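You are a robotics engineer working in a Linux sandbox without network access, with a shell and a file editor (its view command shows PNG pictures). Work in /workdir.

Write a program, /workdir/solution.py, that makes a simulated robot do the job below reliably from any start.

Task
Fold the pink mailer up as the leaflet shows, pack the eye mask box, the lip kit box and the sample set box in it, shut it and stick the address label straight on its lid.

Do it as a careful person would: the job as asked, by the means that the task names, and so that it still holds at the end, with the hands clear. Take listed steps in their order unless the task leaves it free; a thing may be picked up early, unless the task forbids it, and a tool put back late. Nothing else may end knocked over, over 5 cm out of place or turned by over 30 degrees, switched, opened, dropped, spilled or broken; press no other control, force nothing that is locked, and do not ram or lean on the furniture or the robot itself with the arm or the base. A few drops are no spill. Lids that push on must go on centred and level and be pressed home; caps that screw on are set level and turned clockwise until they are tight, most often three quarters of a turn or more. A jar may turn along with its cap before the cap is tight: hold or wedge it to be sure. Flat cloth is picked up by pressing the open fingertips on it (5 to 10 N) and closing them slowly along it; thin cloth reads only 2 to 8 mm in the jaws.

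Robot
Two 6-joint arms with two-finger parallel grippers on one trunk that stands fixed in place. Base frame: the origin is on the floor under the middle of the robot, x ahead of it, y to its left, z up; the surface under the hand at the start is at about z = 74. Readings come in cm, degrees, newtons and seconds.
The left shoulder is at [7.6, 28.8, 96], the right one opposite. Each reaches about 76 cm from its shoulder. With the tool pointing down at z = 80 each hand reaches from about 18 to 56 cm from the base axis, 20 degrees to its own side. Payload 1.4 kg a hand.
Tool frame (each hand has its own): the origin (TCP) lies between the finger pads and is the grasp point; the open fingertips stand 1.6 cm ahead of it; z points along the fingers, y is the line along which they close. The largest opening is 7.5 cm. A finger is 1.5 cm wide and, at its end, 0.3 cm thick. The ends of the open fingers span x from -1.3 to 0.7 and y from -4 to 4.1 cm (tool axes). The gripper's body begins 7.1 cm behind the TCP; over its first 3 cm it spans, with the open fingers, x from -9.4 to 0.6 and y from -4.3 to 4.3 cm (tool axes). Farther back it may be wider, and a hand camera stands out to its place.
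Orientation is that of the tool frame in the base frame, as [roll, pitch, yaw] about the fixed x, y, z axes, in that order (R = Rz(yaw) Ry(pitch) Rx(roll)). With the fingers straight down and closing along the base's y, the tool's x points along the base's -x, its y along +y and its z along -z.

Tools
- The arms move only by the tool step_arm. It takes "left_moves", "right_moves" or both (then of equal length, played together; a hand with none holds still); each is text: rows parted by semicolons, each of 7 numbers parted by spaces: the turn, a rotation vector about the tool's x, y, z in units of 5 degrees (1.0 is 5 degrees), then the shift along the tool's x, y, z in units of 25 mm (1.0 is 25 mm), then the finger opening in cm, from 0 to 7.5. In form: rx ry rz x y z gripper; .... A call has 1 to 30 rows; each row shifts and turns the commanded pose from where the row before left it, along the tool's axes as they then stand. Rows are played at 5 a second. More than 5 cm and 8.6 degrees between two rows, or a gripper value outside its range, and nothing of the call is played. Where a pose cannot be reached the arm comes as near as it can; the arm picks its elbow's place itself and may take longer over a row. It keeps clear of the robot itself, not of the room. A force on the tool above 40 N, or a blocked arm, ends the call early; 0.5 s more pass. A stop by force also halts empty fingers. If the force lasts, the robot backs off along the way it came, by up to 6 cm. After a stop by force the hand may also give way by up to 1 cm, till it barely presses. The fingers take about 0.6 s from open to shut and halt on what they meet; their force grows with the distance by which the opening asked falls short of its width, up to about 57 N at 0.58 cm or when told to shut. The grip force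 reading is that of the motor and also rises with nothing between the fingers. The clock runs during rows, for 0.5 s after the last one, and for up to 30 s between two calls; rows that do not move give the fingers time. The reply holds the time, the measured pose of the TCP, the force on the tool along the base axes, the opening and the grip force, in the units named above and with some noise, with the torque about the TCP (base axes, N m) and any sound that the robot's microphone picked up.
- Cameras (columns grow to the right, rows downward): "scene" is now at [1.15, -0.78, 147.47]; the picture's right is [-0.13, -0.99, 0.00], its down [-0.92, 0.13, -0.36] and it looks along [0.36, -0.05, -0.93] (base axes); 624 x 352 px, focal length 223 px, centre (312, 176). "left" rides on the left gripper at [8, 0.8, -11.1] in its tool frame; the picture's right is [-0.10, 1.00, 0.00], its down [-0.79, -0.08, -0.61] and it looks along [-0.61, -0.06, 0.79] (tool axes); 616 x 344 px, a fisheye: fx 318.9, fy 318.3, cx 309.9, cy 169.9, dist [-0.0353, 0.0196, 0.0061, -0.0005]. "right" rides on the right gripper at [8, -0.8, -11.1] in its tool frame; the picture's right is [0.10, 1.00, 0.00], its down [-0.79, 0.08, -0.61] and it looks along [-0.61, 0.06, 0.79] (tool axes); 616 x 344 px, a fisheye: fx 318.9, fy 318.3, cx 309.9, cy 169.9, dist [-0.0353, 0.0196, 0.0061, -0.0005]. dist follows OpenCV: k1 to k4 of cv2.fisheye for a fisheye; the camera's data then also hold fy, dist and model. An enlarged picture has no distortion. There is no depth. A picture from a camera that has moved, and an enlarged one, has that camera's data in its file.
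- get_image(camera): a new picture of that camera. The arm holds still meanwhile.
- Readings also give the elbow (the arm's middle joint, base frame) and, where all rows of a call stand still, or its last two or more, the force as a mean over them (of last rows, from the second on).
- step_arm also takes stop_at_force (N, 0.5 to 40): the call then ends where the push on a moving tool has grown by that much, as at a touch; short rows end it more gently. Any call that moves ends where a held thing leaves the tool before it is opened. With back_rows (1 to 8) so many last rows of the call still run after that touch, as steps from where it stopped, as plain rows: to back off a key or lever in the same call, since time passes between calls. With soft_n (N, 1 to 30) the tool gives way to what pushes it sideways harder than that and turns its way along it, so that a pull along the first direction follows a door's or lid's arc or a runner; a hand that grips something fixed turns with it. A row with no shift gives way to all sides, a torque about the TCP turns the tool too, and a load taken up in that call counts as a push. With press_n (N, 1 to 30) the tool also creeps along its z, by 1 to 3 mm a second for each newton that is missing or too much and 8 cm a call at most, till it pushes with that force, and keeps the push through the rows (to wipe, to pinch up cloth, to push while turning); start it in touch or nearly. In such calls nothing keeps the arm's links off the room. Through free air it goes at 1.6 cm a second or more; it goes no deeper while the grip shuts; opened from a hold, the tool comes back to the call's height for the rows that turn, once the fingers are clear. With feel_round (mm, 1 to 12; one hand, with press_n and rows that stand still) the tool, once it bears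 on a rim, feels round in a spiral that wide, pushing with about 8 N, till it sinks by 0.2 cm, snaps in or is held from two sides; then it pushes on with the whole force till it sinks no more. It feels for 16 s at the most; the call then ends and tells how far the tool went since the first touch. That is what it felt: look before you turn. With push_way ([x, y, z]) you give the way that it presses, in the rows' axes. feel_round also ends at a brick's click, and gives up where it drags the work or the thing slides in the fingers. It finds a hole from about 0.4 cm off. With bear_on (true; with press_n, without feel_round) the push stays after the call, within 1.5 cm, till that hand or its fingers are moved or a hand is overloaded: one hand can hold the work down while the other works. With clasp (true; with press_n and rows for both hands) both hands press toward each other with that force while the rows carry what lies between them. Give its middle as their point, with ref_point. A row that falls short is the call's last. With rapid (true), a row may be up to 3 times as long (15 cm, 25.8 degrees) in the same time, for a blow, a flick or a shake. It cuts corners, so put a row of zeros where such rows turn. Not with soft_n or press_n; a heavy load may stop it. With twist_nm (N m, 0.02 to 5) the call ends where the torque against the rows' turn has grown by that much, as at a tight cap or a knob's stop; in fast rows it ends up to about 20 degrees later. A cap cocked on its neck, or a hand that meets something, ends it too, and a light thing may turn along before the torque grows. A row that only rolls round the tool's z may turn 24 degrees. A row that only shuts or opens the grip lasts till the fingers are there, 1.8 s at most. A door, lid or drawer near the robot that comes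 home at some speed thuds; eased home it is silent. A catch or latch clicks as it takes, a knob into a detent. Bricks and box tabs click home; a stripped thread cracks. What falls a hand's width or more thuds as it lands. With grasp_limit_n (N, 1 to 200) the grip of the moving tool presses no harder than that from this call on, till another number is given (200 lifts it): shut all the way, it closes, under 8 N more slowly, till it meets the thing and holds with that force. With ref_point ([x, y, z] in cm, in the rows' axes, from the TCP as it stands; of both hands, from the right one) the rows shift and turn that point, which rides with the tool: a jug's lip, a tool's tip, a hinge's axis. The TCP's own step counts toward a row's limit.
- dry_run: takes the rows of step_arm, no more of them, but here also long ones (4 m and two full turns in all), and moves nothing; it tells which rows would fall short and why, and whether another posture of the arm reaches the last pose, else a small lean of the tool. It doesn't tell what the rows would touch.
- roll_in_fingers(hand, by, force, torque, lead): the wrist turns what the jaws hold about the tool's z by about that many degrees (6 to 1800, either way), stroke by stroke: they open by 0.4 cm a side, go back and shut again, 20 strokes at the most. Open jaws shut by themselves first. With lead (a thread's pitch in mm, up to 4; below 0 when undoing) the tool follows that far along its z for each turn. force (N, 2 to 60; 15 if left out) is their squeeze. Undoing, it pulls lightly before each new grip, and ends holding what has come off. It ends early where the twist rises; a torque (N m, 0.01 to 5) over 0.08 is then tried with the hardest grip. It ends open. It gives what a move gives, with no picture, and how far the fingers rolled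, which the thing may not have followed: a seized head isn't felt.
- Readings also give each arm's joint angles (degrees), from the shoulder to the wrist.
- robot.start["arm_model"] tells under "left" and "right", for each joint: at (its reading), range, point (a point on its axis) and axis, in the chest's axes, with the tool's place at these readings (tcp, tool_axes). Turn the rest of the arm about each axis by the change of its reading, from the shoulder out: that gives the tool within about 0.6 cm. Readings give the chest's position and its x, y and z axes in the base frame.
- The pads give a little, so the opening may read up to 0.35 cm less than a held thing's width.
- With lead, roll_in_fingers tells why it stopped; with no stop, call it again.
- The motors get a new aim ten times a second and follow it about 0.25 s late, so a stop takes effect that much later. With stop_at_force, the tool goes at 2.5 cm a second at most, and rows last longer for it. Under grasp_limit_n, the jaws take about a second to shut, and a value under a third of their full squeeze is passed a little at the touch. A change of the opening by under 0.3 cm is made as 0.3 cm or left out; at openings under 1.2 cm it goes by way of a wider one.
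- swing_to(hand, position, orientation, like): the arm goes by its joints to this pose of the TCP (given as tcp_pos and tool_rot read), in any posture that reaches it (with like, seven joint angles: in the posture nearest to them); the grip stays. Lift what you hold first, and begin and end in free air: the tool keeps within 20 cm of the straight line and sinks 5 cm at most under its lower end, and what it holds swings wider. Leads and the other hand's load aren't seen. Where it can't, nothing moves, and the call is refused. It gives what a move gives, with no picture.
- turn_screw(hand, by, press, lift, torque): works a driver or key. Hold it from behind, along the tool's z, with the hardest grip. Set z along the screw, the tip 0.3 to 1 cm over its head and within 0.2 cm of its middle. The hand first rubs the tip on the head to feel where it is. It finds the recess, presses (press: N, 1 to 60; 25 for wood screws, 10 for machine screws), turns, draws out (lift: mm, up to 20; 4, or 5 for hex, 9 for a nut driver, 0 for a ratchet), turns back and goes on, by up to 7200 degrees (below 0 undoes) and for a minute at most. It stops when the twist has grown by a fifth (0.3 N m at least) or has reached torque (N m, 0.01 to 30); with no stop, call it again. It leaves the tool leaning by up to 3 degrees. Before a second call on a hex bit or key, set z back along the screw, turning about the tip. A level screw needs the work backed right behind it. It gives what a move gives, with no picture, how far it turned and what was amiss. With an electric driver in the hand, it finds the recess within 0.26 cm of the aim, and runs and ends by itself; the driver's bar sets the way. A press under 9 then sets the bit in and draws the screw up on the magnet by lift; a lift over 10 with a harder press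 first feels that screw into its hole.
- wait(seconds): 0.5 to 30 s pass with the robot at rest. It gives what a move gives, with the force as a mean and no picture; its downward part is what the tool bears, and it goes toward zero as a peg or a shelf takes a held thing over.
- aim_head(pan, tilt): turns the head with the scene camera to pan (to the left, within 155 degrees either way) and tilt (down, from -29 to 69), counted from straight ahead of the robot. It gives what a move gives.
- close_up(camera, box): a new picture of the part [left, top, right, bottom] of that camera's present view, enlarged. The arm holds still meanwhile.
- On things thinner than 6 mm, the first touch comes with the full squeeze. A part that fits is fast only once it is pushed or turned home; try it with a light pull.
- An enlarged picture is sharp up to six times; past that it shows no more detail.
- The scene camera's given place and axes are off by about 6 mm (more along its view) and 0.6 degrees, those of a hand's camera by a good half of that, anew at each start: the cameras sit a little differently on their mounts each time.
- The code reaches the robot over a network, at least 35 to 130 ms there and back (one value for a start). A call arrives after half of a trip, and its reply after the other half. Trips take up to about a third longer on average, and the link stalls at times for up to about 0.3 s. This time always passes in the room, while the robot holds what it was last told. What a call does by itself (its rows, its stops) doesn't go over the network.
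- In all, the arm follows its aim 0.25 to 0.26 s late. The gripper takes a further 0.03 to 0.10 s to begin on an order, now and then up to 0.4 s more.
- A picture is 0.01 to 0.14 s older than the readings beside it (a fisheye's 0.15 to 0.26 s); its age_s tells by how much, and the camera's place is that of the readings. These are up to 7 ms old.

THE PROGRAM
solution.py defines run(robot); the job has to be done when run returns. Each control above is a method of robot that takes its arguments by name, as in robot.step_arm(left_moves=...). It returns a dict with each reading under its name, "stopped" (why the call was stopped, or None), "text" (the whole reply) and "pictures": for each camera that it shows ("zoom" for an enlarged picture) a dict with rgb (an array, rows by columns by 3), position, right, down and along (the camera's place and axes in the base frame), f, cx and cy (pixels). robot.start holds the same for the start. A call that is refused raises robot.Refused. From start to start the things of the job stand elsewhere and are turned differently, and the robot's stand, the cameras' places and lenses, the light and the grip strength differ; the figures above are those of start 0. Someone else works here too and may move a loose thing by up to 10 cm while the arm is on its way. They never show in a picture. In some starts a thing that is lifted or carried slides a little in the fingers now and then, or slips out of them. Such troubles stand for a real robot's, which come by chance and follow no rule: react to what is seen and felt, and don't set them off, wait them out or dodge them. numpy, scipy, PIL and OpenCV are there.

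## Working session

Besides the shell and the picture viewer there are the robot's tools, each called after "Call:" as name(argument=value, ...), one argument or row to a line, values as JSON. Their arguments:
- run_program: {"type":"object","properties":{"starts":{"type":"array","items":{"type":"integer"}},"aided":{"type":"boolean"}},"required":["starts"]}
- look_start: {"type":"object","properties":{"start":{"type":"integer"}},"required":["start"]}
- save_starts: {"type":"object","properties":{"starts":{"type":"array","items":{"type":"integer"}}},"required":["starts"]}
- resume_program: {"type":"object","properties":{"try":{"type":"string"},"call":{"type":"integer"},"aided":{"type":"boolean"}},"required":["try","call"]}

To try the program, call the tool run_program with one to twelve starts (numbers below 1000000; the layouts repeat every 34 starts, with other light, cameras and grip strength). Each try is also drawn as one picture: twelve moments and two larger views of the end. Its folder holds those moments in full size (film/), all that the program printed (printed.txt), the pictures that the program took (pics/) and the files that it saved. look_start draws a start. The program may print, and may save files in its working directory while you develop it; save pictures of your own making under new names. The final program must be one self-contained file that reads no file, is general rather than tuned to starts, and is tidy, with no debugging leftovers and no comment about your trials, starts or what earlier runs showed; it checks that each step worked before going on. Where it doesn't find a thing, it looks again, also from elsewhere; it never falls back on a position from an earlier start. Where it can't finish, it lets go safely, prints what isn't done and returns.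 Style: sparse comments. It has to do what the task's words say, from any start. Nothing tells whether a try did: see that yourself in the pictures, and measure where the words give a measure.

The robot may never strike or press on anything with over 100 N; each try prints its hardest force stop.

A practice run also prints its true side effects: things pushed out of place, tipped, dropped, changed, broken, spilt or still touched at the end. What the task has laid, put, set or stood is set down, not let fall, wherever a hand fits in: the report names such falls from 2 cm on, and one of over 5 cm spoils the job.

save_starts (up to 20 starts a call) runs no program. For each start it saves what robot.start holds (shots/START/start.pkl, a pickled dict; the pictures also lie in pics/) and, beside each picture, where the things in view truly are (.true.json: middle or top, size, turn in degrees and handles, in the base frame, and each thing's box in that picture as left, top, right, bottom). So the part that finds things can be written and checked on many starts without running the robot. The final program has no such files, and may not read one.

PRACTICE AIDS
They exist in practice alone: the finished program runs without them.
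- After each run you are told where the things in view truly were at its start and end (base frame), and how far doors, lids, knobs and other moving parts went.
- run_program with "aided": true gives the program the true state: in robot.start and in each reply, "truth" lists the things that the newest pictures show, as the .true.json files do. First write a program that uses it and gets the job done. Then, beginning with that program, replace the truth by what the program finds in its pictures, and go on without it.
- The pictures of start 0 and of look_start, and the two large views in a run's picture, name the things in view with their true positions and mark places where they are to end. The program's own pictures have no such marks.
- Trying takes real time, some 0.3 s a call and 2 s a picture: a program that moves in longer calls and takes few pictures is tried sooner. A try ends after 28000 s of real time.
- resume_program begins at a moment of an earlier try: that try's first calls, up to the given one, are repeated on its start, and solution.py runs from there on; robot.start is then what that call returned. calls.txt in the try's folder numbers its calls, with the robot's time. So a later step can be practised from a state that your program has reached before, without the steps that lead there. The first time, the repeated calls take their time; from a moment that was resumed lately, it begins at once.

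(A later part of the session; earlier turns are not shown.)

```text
start 30: the program ran to its end; ended at 117 s after 63 calls; force stops 0; side effects: parcel right back ear is still touched; picture: runs/110_start30/film.png
truly, at the start (base frame, cm): pink mailer middle [39.9, 2.8, 74.1], turned -101.0 degrees; eye mask box middle [63.2, -18.2, 74.8], turned 13.0 degrees; pink mailer inside top [40.3, 2.7, 74.3], turned -101.0 degrees; lip kit box middle [62.4, -37.7, 74.8], turned 35.0 degrees; sample set box middle [52.5, -30.5, 74.8], turned -93.0 degrees; address label middle [48.7, 35.8, 81.5], turned -64.0 degrees; pink mailer front wall middle [31.0, 4.5, 74.1], turned to 0.0 degrees (shut 90.0, open 0.0); pink mailer right front ear middle [28.9, -6.9, 74.1], turned to -0.0 degrees (shut 90.0, open 0.0); pink mailer left front ear middle [33.4, 15.9, 74.1], turned to -0.0 degrees (shut 90.0, open 0.0); pink mailer right outer wall middle [37.4, -9.5, 74.1], turned to -0.0 degrees (shut 90.0, open 0.0); pink mailer left outer wall middle [42.3, 15.0, 74.1], turned to -0.0 degrees (shut 90.0, open 0.0); pink mailer right wall top middle [36.8, -12.9, 74.1], turned to 0.0 degrees (shut 90.0, open 0.0); pink mailer left wall top middle [43.0, 18.4, 74.1], turned to 0.0 degrees (shut 90.0, open 0.0); pink mailer back wall middle [48.8, 1.0, 74.1], turned to -0.0 degrees (shut 90.0, open 0.0); pink mailer right inner wall middle [36.1, -16.3, 74.1], turned to 0.0 degrees (shut 90.0, open 0.0); pink mailer left inner wall middle [43.7, 21.8, 74.1], turned to 0.0 degrees (shut 90.0, open 0.0)
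truly, at the end (base frame, cm): pink mailer middle [38.0, 1.4, 74.5], turned -110.0 degrees; eye mask box middle [47.1, -36.3, 74.8], turned 1.0 degrees; pink mailer inside top [38.3, 1.2, 74.7], turned -110.0 degrees; lip kit box middle [62.4, -37.7, 74.8], turned 35.0 degrees; sample set box middle [35.3, -35.7, 74.8], turned 179.0 degrees; address label middle [48.7, 35.8, 81.5], turned -64.0 degrees; pink mailer right back ear middle [42.7, -12.0, 76.0], turned to 39.7 degrees (shut 90.0, open 0.0); pink mailer right outer wall middle [33.7, -10.4, 74.5], turned to -0.2 degrees (shut 90.0, open 0.0); pink mailer right wall top middle [32.6, -13.7, 74.5], turned to 0.0 degrees (shut 90.0, open 0.0); pink mailer right lid wing middle [51.3, -14.6, 74.2], turned to 0.3 degrees (shut 90.0, open 0.0); pink mailer right inner wall middle [31.4, -16.9, 74.5], turned to 0.0 degrees (shut 90.0, open 0.0); pink mailer back wall middle [46.5, -1.7, 74.3], turned to -1.0 degrees (shut 90.0, open 0.0); pink mailer lid middle [54.8, -4.7, 74.1], turned to 2.3 degrees (shut 90.0, open 0.0); pink mailer right front ear middle [25.6, -6.6, 74.7], turned to -0.0 degrees (shut 90.0, open 0.0); pink mailer front wall middle [29.5, 4.4, 74.8], turned to 0.0 degrees (shut 90.0, open 0.0); pink mailer tuck flap middle [62.9, -7.6, 74.2], turned to -0.0 degrees (shut 90.0, open 0.0)
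truly, parts that move: pink mailer front wall turns from 90 (shut) to 0 (open) degrees: 0 at the start, 0 to 0 on the way, 0 at the end; pink mailer right front ear turns from 90 (shut) to 0 (open) degrees: -0 at the start, -0 to -0 on the way, -0 at the end; pink mailer left front ear turns from 90 (shut) to 0 (open) degrees: -0 at the start, -0 to -0 on the way, -0 at the end; pink mailer right outer wall turns from 90 (shut) to 0 (open) degrees: -0 at the start, -0.2 to -0 on the way, -0.2 at the end; pink mailer left outer wall turns from 90 (shut) to 0 (open) degrees: -0 at the start, -0 to -0 on the way, 0 at the end; pink mailer right wall top turns from 90 (shut) to 0 (open) degrees: 0 at the start, 0 to 0 on the way, 0 at the end; pink mailer left wall top turns from 90 (shut) to 0 (open) degrees: 0 at the start, 0 to 0 on the way, -0 at the end; pink mailer back wall turns from 90 (shut) to 0 (open) degrees: -0 at the start, -1 to -0 on the way, -1 at the end
DONE

start 63: the program ran to its end; ended at 131 s after 72 calls; force stops 0; side effects: parcel right back ear is still touched; picture: runs/110_start63/film.png
truly, at the start (base frame, cm): pink mailer middle [28.2, 21.7, 74.1], turned -104.0 degrees; eye mask box middle [25.2, -15.1, 74.8], turned -15.0 degrees; pink mailer inside top [28.6, 21.6, 74.3], turned -104.0 degrees; lip kit box middle [52.2, -25.3, 74.8], turned 41.0 degrees; sample set box middle [41.1, -11.9, 74.8], turned -42.0 degrees; address label middle [28.1, 56.1, 81.5], turned -119.0 degrees; pink mailer back wall middle [37.0, 19.4, 74.1], turned to -0.0 degrees (shut 90.0, open 0.0); pink mailer left outer wall middle [31.3, 33.8, 74.1], turned to -0.0 degrees (shut 90.0, open 0.0); pink mailer left back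 ear middle [39.7, 30.7, 74.1], turned to 0.0 degrees (shut 90.0, open 0.0); pink mailer front wall middle [19.4, 23.9, 74.1], turned to 0.0 degrees (shut 90.0, open 0.0); pink mailer left wall top middle [32.1, 37.2, 74.1], turned to 0.0 degrees (shut 90.0, open 0.0); pink mailer left front ear middle [22.4, 35.1, 74.1], turned to -0.0 degrees (shut 90.0, open 0.0); pink mailer right outer wall middle [25.1, 9.6, 74.1], turned to -0.0 degrees (shut 90.0, open 0.0); pink mailer lid middle [45.6, 17.3, 74.1], turned to -0.0 degrees (shut 90.0, open 0.0); pink mailer right back ear middle [34.0, 8.2, 74.1], turned to 0.0 degrees (shut 90.0, open 0.0); pink mailer left inner wall middle [33.0, 40.5, 74.1], turned to 0.0 degrees (shut 90.0, open 0.0)
truly, at the end (base frame, cm): pink mailer middle [35.7, 1.4, 74.2], turned -114.0 degrees; eye mask box middle [42.9, -32.7, 74.8], turned -2.0 degrees; pink mailer inside top [36.0, 1.2, 74.4], turned -114.0 degrees; lip kit box middle [30.5, -32.1, 74.8], turned -1.0 degrees; sample set box middle [53.8, -32.6, 74.8], turned -2.0 degrees; address label middle [28.1, 56.1, 81.5], turned -119.0 degrees; pink mailer right back ear middle [39.4, -12.3, 75.9], turned to 41.6 degrees (shut 90.0, open 0.0); pink mailer right lid wing middle [47.8, -15.6, 74.2], turned to 0.0 degrees (shut 90.0, open 0.0); pink mailer right outer wall middle [30.6, -10.0, 74.2], turned to 0.0 degrees (shut 90.0, open 0.0); pink mailer right wall top middle [29.2, -13.2, 74.2], turned to 0.0 degrees (shut 90.0, open 0.0); pink mailer back wall middle [44.0, -2.3, 74.2], turned to -0.3 degrees (shut 90.0, open 0.0); pink mailer right inner wall middle [27.8, -16.3, 74.2], turned to 0.0 degrees (shut 90.0, open 0.0); pink mailer lid middle [52.1, -6.0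, 74.1], turned to 0.6 degrees (shut 90.0, open 0.0); pink mailer right front ear middle [22.8, -5.6, 74.3], turned to 0.0 degrees (shut 90.0, open 0.0); pink mailer tuck flap middle [59.8, -9.4, 74.2], turned to 0.0 degrees (shut 90.0, open 0.0); pink mailer front wall middle [27.4, 5.1, 74.3], turned to 0.2 degrees (shut 90.0, open 0.0)
truly, parts that move: pink mailer back wall turns from 90 (shut) to 0 (open) degrees: -0 at the start, -0.3 to 0.1 on the way, -0.3 at the end; pink mailer left outer wall turns from 90 (shut) to 0 (open) degrees: -0 at the start, -0 to -0 on the way, 0 at the end; pink mailer left back ear turns from 90 (shut) to 0 (open) degrees: 0 at the start, 0 to 0 on the way, 0 at the end; pink mailer front wall turns from 90 (shut) to 0 (open) degrees: 0 at the start, 0 to 0.2 on the way, 0.2 at the end; pink mailer left wall top turns from 90 (shut) to 0 (open) degrees: 0 at the start, 0 to 0 on the way, -0 at the end; pink mailer left front ear turns from 90 (shut) to 0 (open) degrees: -0 at the start, -0 to -0 on the way, -0 at the end; pink mailer right outer wall turns from 90 (shut) to 0 (open) degrees: -0 at the start, -0 to -0 on the way, 0 at the end; pink mailer lid turns from 90 (shut) to 0 (open) degrees: -0 at the start, -0 to 0.7 on the way, 0.6 at the end
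DONE

start 113: the program ran to its end; ended at 134 s after 71 calls; force stops 0; side effects: parcel right back ear is still touched; picture: runs/110_start113/film.png
truly, at the start (base frame, cm): pink mailer middle [31.9, 8.5, 74.1], turned -102.0 degrees; eye mask box middle [34.5, -26.3, 74.8], turned 163.0 degrees; pink mailer inside top [32.3, 8.5, 74.3], turned -102.0 degrees; lip kit box middle [38.7, -14.8, 74.8], turned -117.0 degrees; sample set box middle [58.4, -19.6, 74.8], turned -55.0 degrees; address label middle [25.1, 46.1, 81.5], turned -114.0 degrees; pink mailer right wall top middle [28.5, -7.1, 74.1], turned to 0.0 degrees (shut 90.0, open 0.0); pink mailer right inner wall middle [27.8, -10.4, 74.1], turned to 0.0 degrees (shut 90.0, open 0.0); pink mailer right outer wall middle [29.3, -3.7, 74.1], turned to -0.0 degrees (shut 90.0, open 0.0); pink mailer right back ear middle [38.2, -4.7, 74.1], turned to 0.0 degrees (shut 90.0, open 0.0); pink mailer left front ear middle [25.6, 21.8, 74.1], turned to -0.0 degrees (shut 90.0, open 0.0); pink mailer right front ear middle [20.7, -0.9, 74.1], turned to -0.0 degrees (shut 90.0, open 0.0); pink mailer left outer wall middle [34.5, 20.8, 74.1], turned to -0.0 degrees (shut 90.0, open 0.0); pink mailer front wall middle [23.1, 10.4, 74.1], turned to 0.0 degrees (shut 90.0, open 0.0); pink mailer left wall top middle [35.3, 24.2, 74.1], turned to 0.0 degrees (shut 90.0, open 0.0); pink mailer right lid wing middle [47.3, -5.5, 74.1], turned to 0.0 degrees (shut 90.0, open 0.0)
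truly, at the end (base frame, cm): pink mailer middle [36.8, 0.7, 74.4], turned -111.0 degrees; eye mask box middle [34.9, -33.9, 74.8], turned 160.0 degrees; pink mailer inside top [37.2, 0.6, 74.5], turned -111.0 degrees; lip kit box middle [45.3, -39.9, 74.8], turned 180.0 degrees; sample set box middle [46.3, -32.9, 74.8], turned 0.0 degrees; address label middle [25.1, 46.1, 81.5], turned -114.0 degrees; pink mailer right back ear middle [41.2, -12.8, 75.9], turned to 39.6 degrees (shut 90.0, open 0.0); pink mailer right lid wing middle [49.8, -15.7, 74.2], turned to 0.2 degrees (shut 90.0, open 0.0); pink mailer right outer wall middle [32.3, -10.9, 74.4], turned to 0.1 degrees (shut 90.0, open 0.0); pink mailer right wall top middle [31.0, -14.2, 74.4], turned to -0.0 degrees (shut 90.0, open 0.0); pink mailer right inner wall middle [29.8, -17.4, 74.4], turned to -0.0 degrees (shut 90.0, open 0.0); pink mailer back wall middle [45.3, -2.6, 74.2], turned to -0.9 degrees (shut 90.0, open 0.0); pink mailer lid middle [53.6, -5.8, 74.1], turned to 1.6 degrees (shut 90.0, open 0.0); pink mailer right front ear middle [24.3, -6.9, 74.5], turned to 0.0 degrees (shut 90.0, open 0.0); pink mailer tuck flap middle [61.5, -8.9, 74.2], turned to -0.0 degrees (shut 90.0, open 0.0); pink mailer front wall middle [28.4, 4.0, 74.5], turned to 0.1 degrees (shut 90.0, open 0.0)
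truly, parts that move: pink mailer right wall top turns from 90 (shut) to 0 (open) degrees: 0 at the start, 0 to 0 on the way, -0 at the end; pink mailer right inner wall turns from 90 (shut) to 0 (open) degrees: 0 at the start, 0 to 0 on the way, -0 at the end; pink mailer right outer wall turns from 90 (shut) to 0 (open) degrees: -0 at the start, -0 to 0.1 on the way, 0.1 at the end; pink mailer right back ear turns from 90 (shut) to 0 (open) degrees: 0 at the start, 0 to 57.6 on the way, 39.6 at the end; pink mailer left front ear turns from 90 (shut) to 0 (open) degrees: -0 at the start, -0 to -0 on the way, -0 at the end; pink mailer right front ear turns from 90 (shut) to 0 (open) degrees: -0 at the start, -0 to -0 on the way, 0 at the end; pink mailer left outer wall turns from 90 (shut) to 0 (open) degrees: -0 at the start, -0 to -0 on the way, 0 at the end; pink mailer front wall turns from 90 (shut) to 0 (open) degrees: 0 at the start, 0 to 0.1 on the way, 0.1 at the end
DONE

start 114: the program ran to its end; ended at 114 s after 63 calls; force stops 0; side effects: parcel right back ear is still touched; picture: runs/110_start114/film.png
truly, at the start (base frame, cm): pink mailer middle [38.6, 5.5, 74.1], turned -127.0 degrees; eye mask box middle [31.8, -35.0, 74.8], turned -57.0 degrees; pink mailer inside top [38.9, 5.2, 74.3], turned -127.0 degrees; lip kit box middle [45.5, -26.2, 74.8], turned 126.0 degrees; sample set box middle [32.3, -23.3, 74.8], turned -89.0 degrees; address label middle [23.8, 45.1, 81.5], turned -78.0 degrees; pink mailer front wall middle [31.4, 10.9, 74.1], turned to 0.0 degrees (shut 90.0, open 0.0); pink mailer left front ear middle [38.4, 20.1, 74.1], turned to -0.0 degrees (shut 90.0, open 0.0); pink mailer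 right front ear middle [24.5, 1.6, 74.1], turned to -0.0 degrees (shut 90.0, open 0.0); pink mailer left outer wall middle [46.1, 15.5, 74.1], turned to -0.0 degrees (shut 90.0, open 0.0); pink mailer right outer wall middle [31.1, -4.5, 74.1], turned to -0.0 degrees (shut 90.0, open 0.0); pink mailer left wall top middle [48.2, 18.3, 74.1], turned to 0.0 degrees (shut 90.0, open 0.0); pink mailer back wall middle [45.8, 0.0, 74.1], turned to -0.0 degrees (shut 90.0, open 0.0); pink mailer right inner wall middle [26.9, -10.0, 74.1], turned to 0.0 degrees (shut 90.0, open 0.0); pink mailer right wall top middle [29.0, -7.3, 74.1], turned to 0.0 degrees (shut 90.0, open 0.0); pink mailer right back ear middle [38.7, -9.2, 74.1], turned to 0.0 degrees (shut 90.0, open 0.0)
truly, at the end (base frame, cm): pink mailer middle [38.7, 1.4, 74.5], turned -111.0 degrees; eye mask box middle [31.8, -35.0, 74.8], turned -57.0 degrees; pink mailer inside top [39.1, 1.2, 74.6], turned -111.0 degrees; lip kit box middle [41.9, -31.8, 74.8], turned -180.0 degrees; sample set box middle [52.6, -32.0, 74.8], turned 0.0 degrees; address label middle [23.8, 45.1, 81.5], turned -78.0 degrees; pink mailer right back ear middle [43.2, -12.1, 76.0], turned to 39.6 degrees (shut 90.0, open 0.0); pink mailer right outer wall middle [34.3, -10.3, 74.5], turned to -0.0 degrees (shut 90.0, open 0.0); pink mailer right lid wing middle [51.8, -14.9, 74.2], turned to 0.2 degrees (shut 90.0, open 0.0); pink mailer right wall top middle [33.0, -13.6, 74.5], turned to -0.0 degrees (shut 90.0, open 0.0); pink mailer right inner wall middle [31.8, -16.8, 74.5], turned to -0.0 degrees (shut 90.0, open 0.0); pink mailer back wall middle [47.2, -1.8, 74.3], turned to -1.2 degrees (shut 90.0, open 0.0); pink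 mailer lid middle [55.5, -5.0, 74.2], turned to 1.9 degrees (shut 90.0, open 0.0); pink mailer right front ear middle [26.3, -6.3, 74.6], turned to -0.0 degrees (shut 90.0, open 0.0); pink mailer tuck flap middle [63.5, -8.0, 74.2], turned to 0.0 degrees (shut 90.0, open 0.0); pink mailer front wall middle [30.3, 4.6, 74.6], turned to 0.4 degrees (shut 90.0, open 0.0)
truly, parts that move: pink mailer front wall turns from 90 (shut) to 0 (open) degrees: 0 at the start, 0 to 0.5 on the way, 0.4 at the end; pink mailer left front ear turns from 90 (shut) to 0 (open) degrees: -0 at the start, -0 to -0 on the way, -0 at the end; pink mailer right front ear turns from 90 (shut) to 0 (open) degrees: -0 at the start, -0 to -0 on the way, -0 at the end; pink mailer left outer wall turns from 90 (shut) to 0 (open) degrees: -0 at the start, -0 to -0 on the way, 0 at the end; pink mailer right outer wall turns from 90 (shut) to 0 (open) degrees: -0 at the start, -0 to -0 on the way, -0 at the end; pink mailer left wall top turns from 90 (shut) to 0 (open) degrees: 0 at the start, 0 to 0 on the way, -0 at the end; pink mailer back wall turns from 90 (shut) to 0 (open) degrees: -0 at the start, -1.2 to -0 on the way, -1.2 at the end; pink mailer right inner wall turns from 90 (shut) to 0 (open) degrees: 0 at the start, 0 to 0 on the way, -0 at the end
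DONE

start 116: the program ran to its end; ended at 123 s after 65 calls; force stops 0; side effects: parcel right back ear is still touched; picture: runs/110_start116/film.png
truly, at the start (base frame, cm): pink mailer middle [36.2, 5.7, 74.1], turned -109.0 degrees; eye mask box middle [32.4, -28.8, 74.8], turned -92.0 degrees; pink mailer inside top [36.6, 5.6, 74.3], turned -109.0 degrees; lip kit box middle [55.9, -35.5, 74.8], turned -119.0 degrees; sample set box middle [47.4, -22.1, 74.8], turned 94.0 degrees; address label middle [45.2, 46.8, 81.5], turned -76.0 degrees; pink mailer front wall middle [27.7, 8.7, 74.1], turned to 0.0 degrees (shut 90.0, open 0.0); pink mailer left front ear middle [31.6, 19.7, 74.1], turned to -0.0 degrees (shut 90.0, open 0.0); pink mailer left outer wall middle [40.3, 17.5, 74.1], turned to -0.0 degrees (shut 90.0, open 0.0); pink mailer right inner wall middle [29.7, -12.6, 74.1], turned to 0.0 degrees (shut 90.0, open 0.0); pink mailer right wall top middle [30.9, -9.3, 74.1], turned to 0.0 degrees (shut 90.0, open 0.0); pink mailer left wall top middle [41.5, 20.8, 74.1], turned to 0.0 degrees (shut 90.0, open 0.0); pink mailer right outer wall middle [32.0, -6.1, 74.1], turned to -0.0 degrees (shut 90.0, open 0.0); pink mailer left inner wall middle [42.6, 24.0, 74.1], turned to 0.0 degrees (shut 90.0, open 0.0); pink mailer right front ear middle [23.9, -2.3, 74.1], turned to -0.0 degrees (shut 90.0, open 0.0); pink mailer back wall middle [44.7, 2.7, 74.1], turned to -0.0 degrees (shut 90.0, open 0.0)
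truly, at the end (base frame, cm): pink mailer middle [38.3, 1.0, 74.5], turned -111.0 degrees; eye mask box middle [32.3, -32.4, 74.8], turned -179.0 degrees; pink mailer inside top [38.7, 0.8, 74.7], turned -111.0 degrees; lip kit box middle [55.9, -35.5, 74.8], turned -119.0 degrees; sample set box middle [43.7, -32.1, 74.8], turned -180.0 degrees; address label middle [45.2, 46.8, 81.5], turned -76.0 degrees; pink mailer right back ear middle [42.8, -12.5, 76.0], turned to 40.1 degrees (shut 90.0, open 0.0); pink mailer right outer wall middle [33.9, -10.7, 74.6], turned to 0.0 degrees (shut 90.0, open 0.0); pink mailer right wall top middle [32.7, -14.0, 74.6], turned to 0.1 degrees (shut 90.0, open 0.0); pink mailer right lid wing middle [51.4, -15.3, 74.2], turned to 0.2 degrees (shut 90.0, open 0.0); pink mailer right inner wall middle [31.4, -17.2, 74.6], turned to 0.1 degrees (shut 90.0, open 0.0); pink mailer back wall middle [46.8, -2.2, 74.3], turned to -1.3 degrees (shut 90.0, open 0.0); pink mailer lid middle [55.1, -5.4, 74.2], turned to 2.4 degrees (shut 90.0, open 0.0); pink mailer right front ear middle [25.9, -6.7, 74.8], turned to 0.0 degrees (shut 90.0, open 0.0); pink mailer front wall middle [29.9, 4.2, 74.7], turned to 0.1 degrees (shut 90.0, open 0.0); pink mailer tuck flap middle [63.1, -8.4, 74.2], turned to 0.0 degrees (shut 90.0, open 0.0)
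truly, parts that move: pink mailer front wall turns from 90 (shut) to 0 (open) degrees: 0 at the start, 0 to 0.1 on the way, 0.1 at the end; pink mailer left front ear turns from 90 (shut) to 0 (open) degrees: -0 at the start, -0 to -0 on the way, -0 at the end; pink mailer left outer wall turns from 90 (shut) to 0 (open) degrees: -0 at the start, -0 to -0 on the way, 0 at the end; pink mailer right inner wall turns from 90 (shut) to 0 (open) degrees: 0 at the start, 0 to 0.1 on the way, 0.1 at the end; pink mailer right wall top turns from 90 (shut) to 0 (open) degrees: 0 at the start, 0 to 0.1 on the way, 0.1 at the end; pink mailer left wall top turns from 90 (shut) to 0 (open) degrees: 0 at the start, 0 to 0 on the way, -0 at the end; pink mailer right outer wall turns from 90 (shut) to 0 (open) degrees: -0 at the start, -0 to -0 on the way, 0 at the end; pink mailer left inner wall turns from 90 (shut) to 0 (open) degrees: 0 at the start, 0 to 0 on the way, 0 at the end
DONE

start 122: the program ran to its end; ended at 113 s after 63 calls; force stops 0; side effects: parcel right back ear is still touched; picture: runs/110_start122/film.png
truly, at the start (base frame, cm): pink mailer middle [41.3, 9.6, 74.1], turned -104.0 degrees; eye mask box middle [49.4, -19.9, 74.8], turned -33.0 degrees; pink mailer inside top [41.7, 9.5, 74.3], turned -104.0 degrees; lip kit box middle [38.2, -42.9, 74.8], turned -147.0 degrees; sample set box middle [53.9, -28.7, 74.8], turned 179.0 degrees; address label middle [47.1, 39.1, 81.5], turned -87.0 degrees; pink mailer front wall middle [32.6, 11.8, 74.1], turned to 0.0 degrees (shut 90.0, open 0.0); pink mailer right front ear middle [29.8, 0.5, 74.1], turned to -0.0 degrees (shut 90.0, open 0.0); pink mailer right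 outer wall middle [38.3, -2.5, 74.1], turned to -0.0 degrees (shut 90.0, open 0.0); pink mailer left front ear middle [35.5, 23.1, 74.1], turned to -0.0 degrees (shut 90.0, open 0.0); pink mailer right wall top middle [37.4, -5.9, 74.1], turned to 0.0 degrees (shut 90.0, open 0.0); pink mailer left outer wall middle [44.3, 21.8, 74.1], turned to -0.0 degrees (shut 90.0, open 0.0); pink mailer back wall middle [50.1, 7.4, 74.1], turned to -0.0 degrees (shut 90.0, open 0.0); pink mailer right inner wall middle [36.6, -9.2, 74.1], turned to 0.0 degrees (shut 90.0, open 0.0); pink mailer right back ear middle [47.1, -3.8, 74.1], turned to 0.0 degrees (shut 90.0, open 0.0); pink mailer left wall top middle [45.2, 25.1, 74.1], turned to 0.0 degrees (shut 90.0, open 0.0)
truly, at the end (base frame, cm): pink mailer middle [37.3, 1.3, 74.2], turned -112.0 degrees; eye mask box middle [47.8, -34.6, 74.8], turned 0.0 degrees; pink mailer inside top [37.7, 1.2, 74.4], turned -112.0 degrees; lip kit box middle [38.2, -42.9, 74.8], turned -147.0 degrees; sample set box middle [35.6, -34.1, 74.8], turned -180.0 degrees; address label middle [47.1, 39.1, 81.5], turned -87.0 degrees; pink mailer right back ear middle [41.6, -12.2, 75.9], turned to 40.6 degrees (shut 90.0, open 0.0); pink mailer right lid wing middle [50.2, -15.1, 74.2], turned to 0.2 degrees (shut 90.0, open 0.0); pink mailer right outer wall middle [32.7, -10.3, 74.3], turned to -0.0 degrees (shut 90.0, open 0.0); pink mailer right wall top middle [31.4, -13.6, 74.3], turned to -0.0 degrees (shut 90.0, open 0.0); pink mailer back wall middle [45.8, -2.0, 74.2], turned to -0.6 degrees (shut 90.0, open 0.0); pink mailer right inner wall middle [30.2, -16.7, 74.3], turned to -0.0 degrees (shut 90.0, open 0.0); pink mailer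 lid middle [54.0, -5.3, 74.2], turned to 0.7 degrees (shut 90.0, open 0.0); pink mailer right front ear middle [24.8, -6.2, 74.3], turned to -0.0 degrees (shut 90.0, open 0.0); pink mailer tuck flap middle [61.9, -8.5, 74.2], turned to 0.0 degrees (shut 90.0, open 0.0); pink mailer front wall middle [29.0, 4.6, 74.3], turned to 0.0 degrees (shut 90.0, open 0.0)
truly, parts that move: pink mailer front wall turns from 90 (shut) to 0 (open) degrees: 0 at the start, 0 to 0 on the way, 0 at the end; pink mailer right front ear turns from 90 (shut) to 0 (open) degrees: -0 at the start, -0 to -0 on the way, -0 at the end; pink mailer right outer wall turns from 90 (shut) to 0 (open) degrees: -0 at the start, -0 to -0 on the way, -0 at the end; pink mailer left front ear turns from 90 (shut) to 0 (open) degrees: -0 at the start, -0 to -0 on the way, -0 at the end; pink mailer right wall top turns from 90 (shut) to 0 (open) degrees: 0 at the start, 0 to 0 on the way, -0 at the end; pink mailer left outer wall turns from 90 (shut) to 0 (open) degrees: -0 at the start, -0 to -0 on the way, 0 at the end; pink mailer back wall turns from 90 (shut) to 0 (open) degrees: -0 at the start, -0.6 to -0 on the way, -0.6 at the end; pink mailer right inner wall turns from 90 (shut) to 0 (open) degrees: 0 at the start, 0 to 0 on the way, -0 at the end
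DONE
```

```bash
cd /workdir && for d in runs/110_*; do echo "== $d"; awk '/STEP fetch_blank/,/STEP crease/' $d/log.txt | grep -E "^   (in|seat|before|PEEK|scooped|NOTE)" | sed -E 's/M=\(.*\)//; s/right tip//; s/goal \[[^]]*\]//; s/open.*//; s/ +/ /g' | cut -c1-70 | tr '\n' ';'; echo; done
```

```text
== runs/110_start10
 in [59] [13.74 8.83 0.08] F [ 9.29 -2.24 3.62] ; seat [60] [13.98 8.93 0.01] F [0.88 0.13 4.9 ] ; in [61] [13.7 8.85 0.17] F [ 7.7 -2.37 -0.38] ; PEEK 63 lifted earBR=67.3; before [65] [15.84 9.12 1.36] F [-1.31 0.73 0.6 ] ; PEEK 66 rest earBR=31.6; scooped 0 0.21;
== runs/110_start11
 in [59] [13.95 8.92 0.1 ] F [ 6.73 -0.46 2.9 ] ; seat [60] [14.23 8.99 0.02] F [ 1.36 -0.12 7.1 ] ; in [61] [13.93 8.92 0.12] F [6.49 0.2 1.1 ] ; PEEK 63 lifted earBR=55.6; before [65] [16.03 8.64 0.73] F [-0.4 0.94 -1. ] ; PEEK 66 rest earBR=24.5; scooped 0 0.2;
== runs/110_start113
 in [58] [14.01 8.94 0.08] F [ 6.97 -2.14 3.61] ; seat [59] [14.27 8.97 -0.01] F [1.49 0.21 6. ] ; in [60] [14.02 8.95 0.13] F [ 5.45 -0.72 2.4 ] ; PEEK 62 lifted earBR=57.6; before [64] [16.07 8.75 0.8 ] F [ 0.08 -0.39 0.4 ] ; PEEK 65 rest earBR=26.1; scooped 0 0.21;
== runs/110_start114
 in [50] [14.07 8.86 0.28] F [6. 0.5 3.19] ; seat [51] [14.31 8.91 0.13] F [ 1.13 1.8 10.71] ; in [52] [14.07 8.89 0.29] F [ 7.31 -0.89 3.69] ; PEEK 54 lifted earBR=54.1; before [56] [16.12 8.66 0.61] F [0.04 0.28 0.8 ] ; PEEK 57 rest earBR=23.6; scooped 0 0.23;
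== runs/110_start116
 in [52] [13.91 8.81 0.21] F [ 5.45 -0.76 2.2 ] ; seat [53] [14.19 8.82 0.06] F [0.69 0.14 7.2 ] ; in [54] [13.92 8.84 0.25] F [5.39 1.23 3.8 ] ; PEEK 56 lifted earBR=54.4; before [58] [15.91 8.8 0.88] F [-1.11 0.46 0.7 ] ; PEEK 59 rest earBR=24.1; scooped 0 0.2;
== runs/110_start122
 in [50] [13.99 8.72 0.05] F [ 7.3 -0.37 4.3 ] ; seat [51] [14.21 8.74 -0.09] F [1.12 0.45 5.5 ] ; in [52] [13.99 8.77 0.08] F [ 6.5 -1.29 3.99] ; PEEK 54 lifted earBR=65.6; before [56] [16.02 8.8 1.05] F [-0.19 -1.29 0.79] ; PEEK 57 rest earBR=30.0; scooped 0 0.21;
== runs/110_start24
 in [53] [14.19 8.86 0.29] F [5.95 0.01 0.61] ; seat [54] [14.46 8.95 0.12] F [ 1.81 -0.8 7.91] ; in [55] [14.17 8.87 0.33] F [ 6.94 -0.34 5.12] ; PEEK 57 lifted earBR=46.3; before [59] [16.06 8.77 0.67] F [-0.95 0.27 0.9 ] ; PEEK 60 rest earBR=19.1; scooped 0 0.22;
== runs/110_start3
 in [102] [13.98 9.01 0.2 ] F [ 7.31 -1.67 1.21] ; seat [103] [14.21 9.02 0.12] F [0.62 0.07 7. ] ; in [104] [13.97 9.01 0.21] F [5.78 0.06 1.6 ] ; PEEK 106 lifted earBR=58.6; before [108] [16.17 8.67 0.83] F [-0.19 -0.3 0.9 ] ; PEEK 109 rest earBR=26.3; scooped 8 0.19;
== runs/110_start30
 in [50] [14.06 8.66 -0.02] F [ 7.12 -2.95 4.81] ; seat [51] [14.31 8.69 -0.09] F [0.7 0.55 6. ] ; in [52] [14.06 8.67 0.05] F [ 6.92 -2.48 2.81] ; PEEK 54 lifted earBR=54.6; before [56] [16.09 8.69 0.85] F [-0.08 -1.65 0.9 ] ; PEEK 57 rest earBR=23.7; scooped 0 0.21;
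== runs/110_start5
 in [59] [14.02 8.61 0.3 ] F [ 4.07 -2.12 3.2 ] ; seat [60] [14.33 8.68 0.19] F [-0.95 0.01 7.4 ] ; in [61] [13.99 8.61 0.29] F [ 6.26 -1.39 7.5 ] ; PEEK 63 lifted earBR=51.0; before [65] [15.97 8.72 0.75] F [-1.23 -0.41 0.6 ] ; PEEK 66 rest earBR=21.7; scooped 0 0.21;
== runs/110_start6
 in [60] [14.05 8.96 0.21] F [ 7.43 -0.17 4.61] ; seat [61] [14.28 8.86 0.07] F [ 0.66 -0.95 7.9 ] ; in [62] [14.05 8.98 0.22] F [ 4.55 -1.98 -0.6 ] ; PEEK 64 lifted earBR=50.8; before [66] [16.07 8.6 0.75] F [-0.58 -0.34 0.3 ] ; PEEK 67 rest earBR=21.4; scooped 0 0.2;
== runs/110_start63
 in [59] [13.96 8.73 -0.03] F [ 7.65 -0.67 1.71] ; seat [60] [14.26 8.88 -0.15] F [ 1.89 -1.51 4.9 ] ; in [61] [13.99 8.73 -0.02] F [6.2 1.56 2.11] ; PEEK 63 lifted earBR=75.6; before [65] [16.02 8.92 0.83] F [-0.19 0.78 1.1 ] ; PEEK 66 rest earBR=35.6; scooped 0 0.22;
```

```bash
cd /workdir && grep -n -B6 -A6 "NOTE" runs/110_start24/log.txt | cut -c1-220; cat src/g_cartons.py
```

```text
10-SAVED survey call 26 t None
11-STEP choose_places
12-   places [0. 0.] -4
13-SAVED choose_places call 26 t None
14-STEP clear_cartons
15-   carton [ 35.27 -24.01  74.8 ] 119 [ 34.81 -24.27  74.8 ] 118 1.0
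16:   NOTE 29 stopped in row 5 (right hand): the force on the tool passed its limit at 40 N (the readings are from after the stop); the commanded pose is now the measured one
17-   held 5.3 5.2 0.5
18-   held 5.14 5.2 7.6
19-   held 5.14 5.2 8.0
20-   carton [ 54.04 -21.29  74.85] 43 [ 53.7  -21.4   74.85] 43 1.0
21-   held 4.54 4.6 8.2
22-   held 4.54 4.6 9.0
def locate_carton(job, name):
    job.cartons[name] = job.find(name, lambda view: find_carton(view, name, job.table), V(44, -27, TABLE), 48, 0.7)


def carton_way(job, carton, goal, vias=(), cant=np.eye(3)):
    """Poses from over a carton, by its grasp and the via points, to its goal; None where the arm cannot do it."""
    arm, opening = job.right, min(carton.size[1] + 2.2, 7.5)
    blocks = job.wall + job.m.blocks("lid", "tuck", "wingR", "outerR", "front")
    start, end = (c.points((0, 0, -1)) + 0.35 * Z for c in (carton, goal))
    stops = [start + 2.8 * Z, *(vias or [end + 2.8 * Z])]
    best = (-np.inf, None)
    for along, lean in [(along, lean) for along in (0, -2, 2) for lean in (15, 25, 5, 35, -8, 42, -20)]:
        def grasp(point, heading, grip=0, cant=np.eye(3)):
            return at(point + along * rz(heading)[:, 0], cant @ ori(heading, lean), grip)

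        for heading in carton.yaw + V(0, 180):
            first = grasp(start, heading, opening)
            begin = [first.back(4.5).moved(1.5 * Z), first]
            if arm.rate(begin) < 0:
                continue
            for change in wrap(goal.yaw - heading, 180) + V(0, 180, -180):
                way = begin + [grasp(stops[0] + t * (stops[1] - stops[0]), heading + t * change) for t in np.linspace(0, 1, 6)]
                way += [grasp(point, heading + change, 0, cant) for point in (*stops[2:], end)]
                room = min(arm.rate(way, blocks, floor=-0.5), 2.0)
                if room > -0.5 and arm.rate(way) > 0.3:
                    score = room - abs(change) / 600 - abs(along) / 5 - abs(lean - 12) / 50
                    best = max(best, (score, way), key=lambda option: option[0])
        if best[0] > 1.3:
            break
    return best[1]


def rake_carton(job, carton):
    """Drag a carton that cannot be grasped towards the middle of the arm's reach, with the fingertips behind or on it."""
    arm, out = job.right, unit((carton.centre - V(42, -32, 0)) * (1, 1, 0))
    behind = carton.points((0, 0, -1)) + (((carton.rim() - carton.centre) @ out).max() + 2.3) * out + 0.4 * Z
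    for point, press in ((behind, 0), (behind - 1.3 * out, 0), (carton.points((0, 0, 1)), 7)):
        for tilt in (42, 16, -12, -25):
            pose = at(point, ori(bearing(point - arm.points[0]), tilt), 3.5)
            way = [pose.moved(3.5 * Z), *[pose.moved(-t * out).pushing(-press * Z) for t in (0, 9)], pose.moved(-8 * out + 6 * Z)]
            if arm.rate(way, job.wall) > 1.0 and arm.joints_for(pose)[0][2] < STIFF_ELBOW:
                job.rig.go(arm, way[0].freely(), *way[1:], speed=1.5)
                return


def move_carton(job, name, goal, *route):
    """Set a carton down at its goal; False if it has to be looked for again."""
    rig, arm, carton = job.rig, job.right, job.cartons[name]
    for _ in range(3):
        way = carton_way(job, carton, goal, *route)
        if not way:
            print("   RAKE", carton)  #D
            rake_carton(job, carton)
            return False
        rig.go(arm, way[0].freely(), way[0], way[0])
        found, share = refit_carton(rig.hand_view(arm), carton)
        print("   carton", carton.centre, round(carton.yaw), found.centre, round(found.yaw), round(share, 2))  #D
        if share < 0.5:
            return False
        moved = np.linalg.norm(found.centre - carton.centre) > 2 or abs(wrap(found.yaw - carton.yaw, 180)) > 12
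        job.cartons[name] = carton = found
        if not moved:
            break
    way = carton_way(job, carton, goal, *route)
    if moved or not way:
        return False

    def held():
        print("   held", arm.opening, carton.size[1], rig.reply["right_gripper_force"])  #D
        return abs(arm.opening - carton.size[1] + 0.1) < 0.6

    rig.go(arm, way[1].moved(2.8 * Z), way[1], speed=1.5)
    rig.go(arm, *[way[1].opened(0)] * 6, grasp_limit_n=12)
    for part in (way[2:-1], [way[-1].moved(0.5 * Z)]):
        if not held():
            rig.grip(arm, min(arm.opening + 1.2, 7.5))
            return False
        rig.go(arm, *part, speed=2)
    rest, free = way[-1].moved(-0.15 * Z), carton.size[1] + 1.2
    rig.go(arm, rest, speed=0.4)
    arrived = held()
    rig.go(arm, *[rest.opened(free)] * 3, way[-2].opened(free).back(0 if route else 3), grasp_limit_n=200)
    job.cartons[name] = goal
    return arrived


def parking_place(job, carton, limit):
    """A free spot on the table to the right of the limit, if possible one that the arm can take it to, or None."""
    low, spots = job.table.centre - job.table.half, []
    others = [other.block for other in job.cartons.values() if other.name != carton.name] + job.m.blocks()
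    for y in np.arange(limit - carton.size[1] / 2 - 1, low[1] + 3.5, -1.5):
        for x in np.arange(max(low[0] + 6, 32), 57):
            spot = Carton(carton.name, V(x, y, TABLE + carton.size[2] / 2), 0.0)
            if distance(others, spot.rim()).min() > 2.5 and np.hypot(x - 6, y + 30) < 52:
                spots += [spot] * all(np.linalg.norm(spot.centre - other.centre) > 6 for other in spots)
    return next((spot for spot in spots[:4] if carton_way(job, carton, spot)), spots and spots[0])


def clear_cartons(job):
    """Put the cartons that lie where the blank will be folded aside."""
    limit = min(job.left_y - 25, job.shift[1] - (29 if abs(wrap(job.m.yaw + 100)) < 50 else 33))
    for name in sorted(job.cartons, key=lambda name: job.cartons[name].centre[1]):
        for _ in range(4):
            carton = job.cartons[name]
            spot = carton.rim()[:, 1].max() > limit + 0.5 and parking_place(job, carton, limit)
            if not spot or move_carton(job, name, spot):
                break
            job.park(job.right)
            locate_carton(job, name)


def in_mailer(job, carton):
    """Whether a carton that was found as if it stood on the table is in the mailer, where it shows farther back."""
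    u, v, _ = job.m.local(carton.centre)
    return abs(u) < 9 and -6 < v < 8


def pack(job):
    """Stack the cartons in the mailer, each left of the last, so that the lid's right wing can swing down past them."""
    rig, level = job.rig, TABLE + CARD
    for (name, (size, *_)), u in zip(Carton.KINDS.items(), (-0.3, -0.9, -1.6)):
        for _ in range(6):
            job.park(job.right)
            job.look(dict(lid=2, wingL=4, wingR=6, tuck=2))
            locate_carton(job, name)
            m = job.m
            if in_mailer(job, job.cartons[name]):
                break
            goal = Carton(name, V(*m(u, 0.3)[:2], level + size[2] / 2 + 0.3), m.yaw)
            if move_carton(job, name, goal, [m(23, -2, 3.5), m(18, -1, 9), m(u, -0.2, 9)], turn(8 * m.R[:, 0])):
                rig.go(job.right, job.right.goal.moved(2 * Z - 5 * m.R[:, 1]))
                break
        else:
            raise Failed(f"the {name} could not be packed")
        del job.cartons[name]
        level += size[2]
    job.park(job.right)
    job.look(dict(lid=2, wingL=4, wingR=6, tuck=2))
    view = rig.scene_view(V(44, -20, TABLE), 48)
    for name in Carton.KINDS:
        carton, share = find_carton(view, name, job.table)
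        print("   left over", name, round(share, 2), job.m.local(carton.centre))  #D
        if share > 0.8 and not in_mailer(job, carton):
            raise Failed(f"the {name} is not in the mailer")
```

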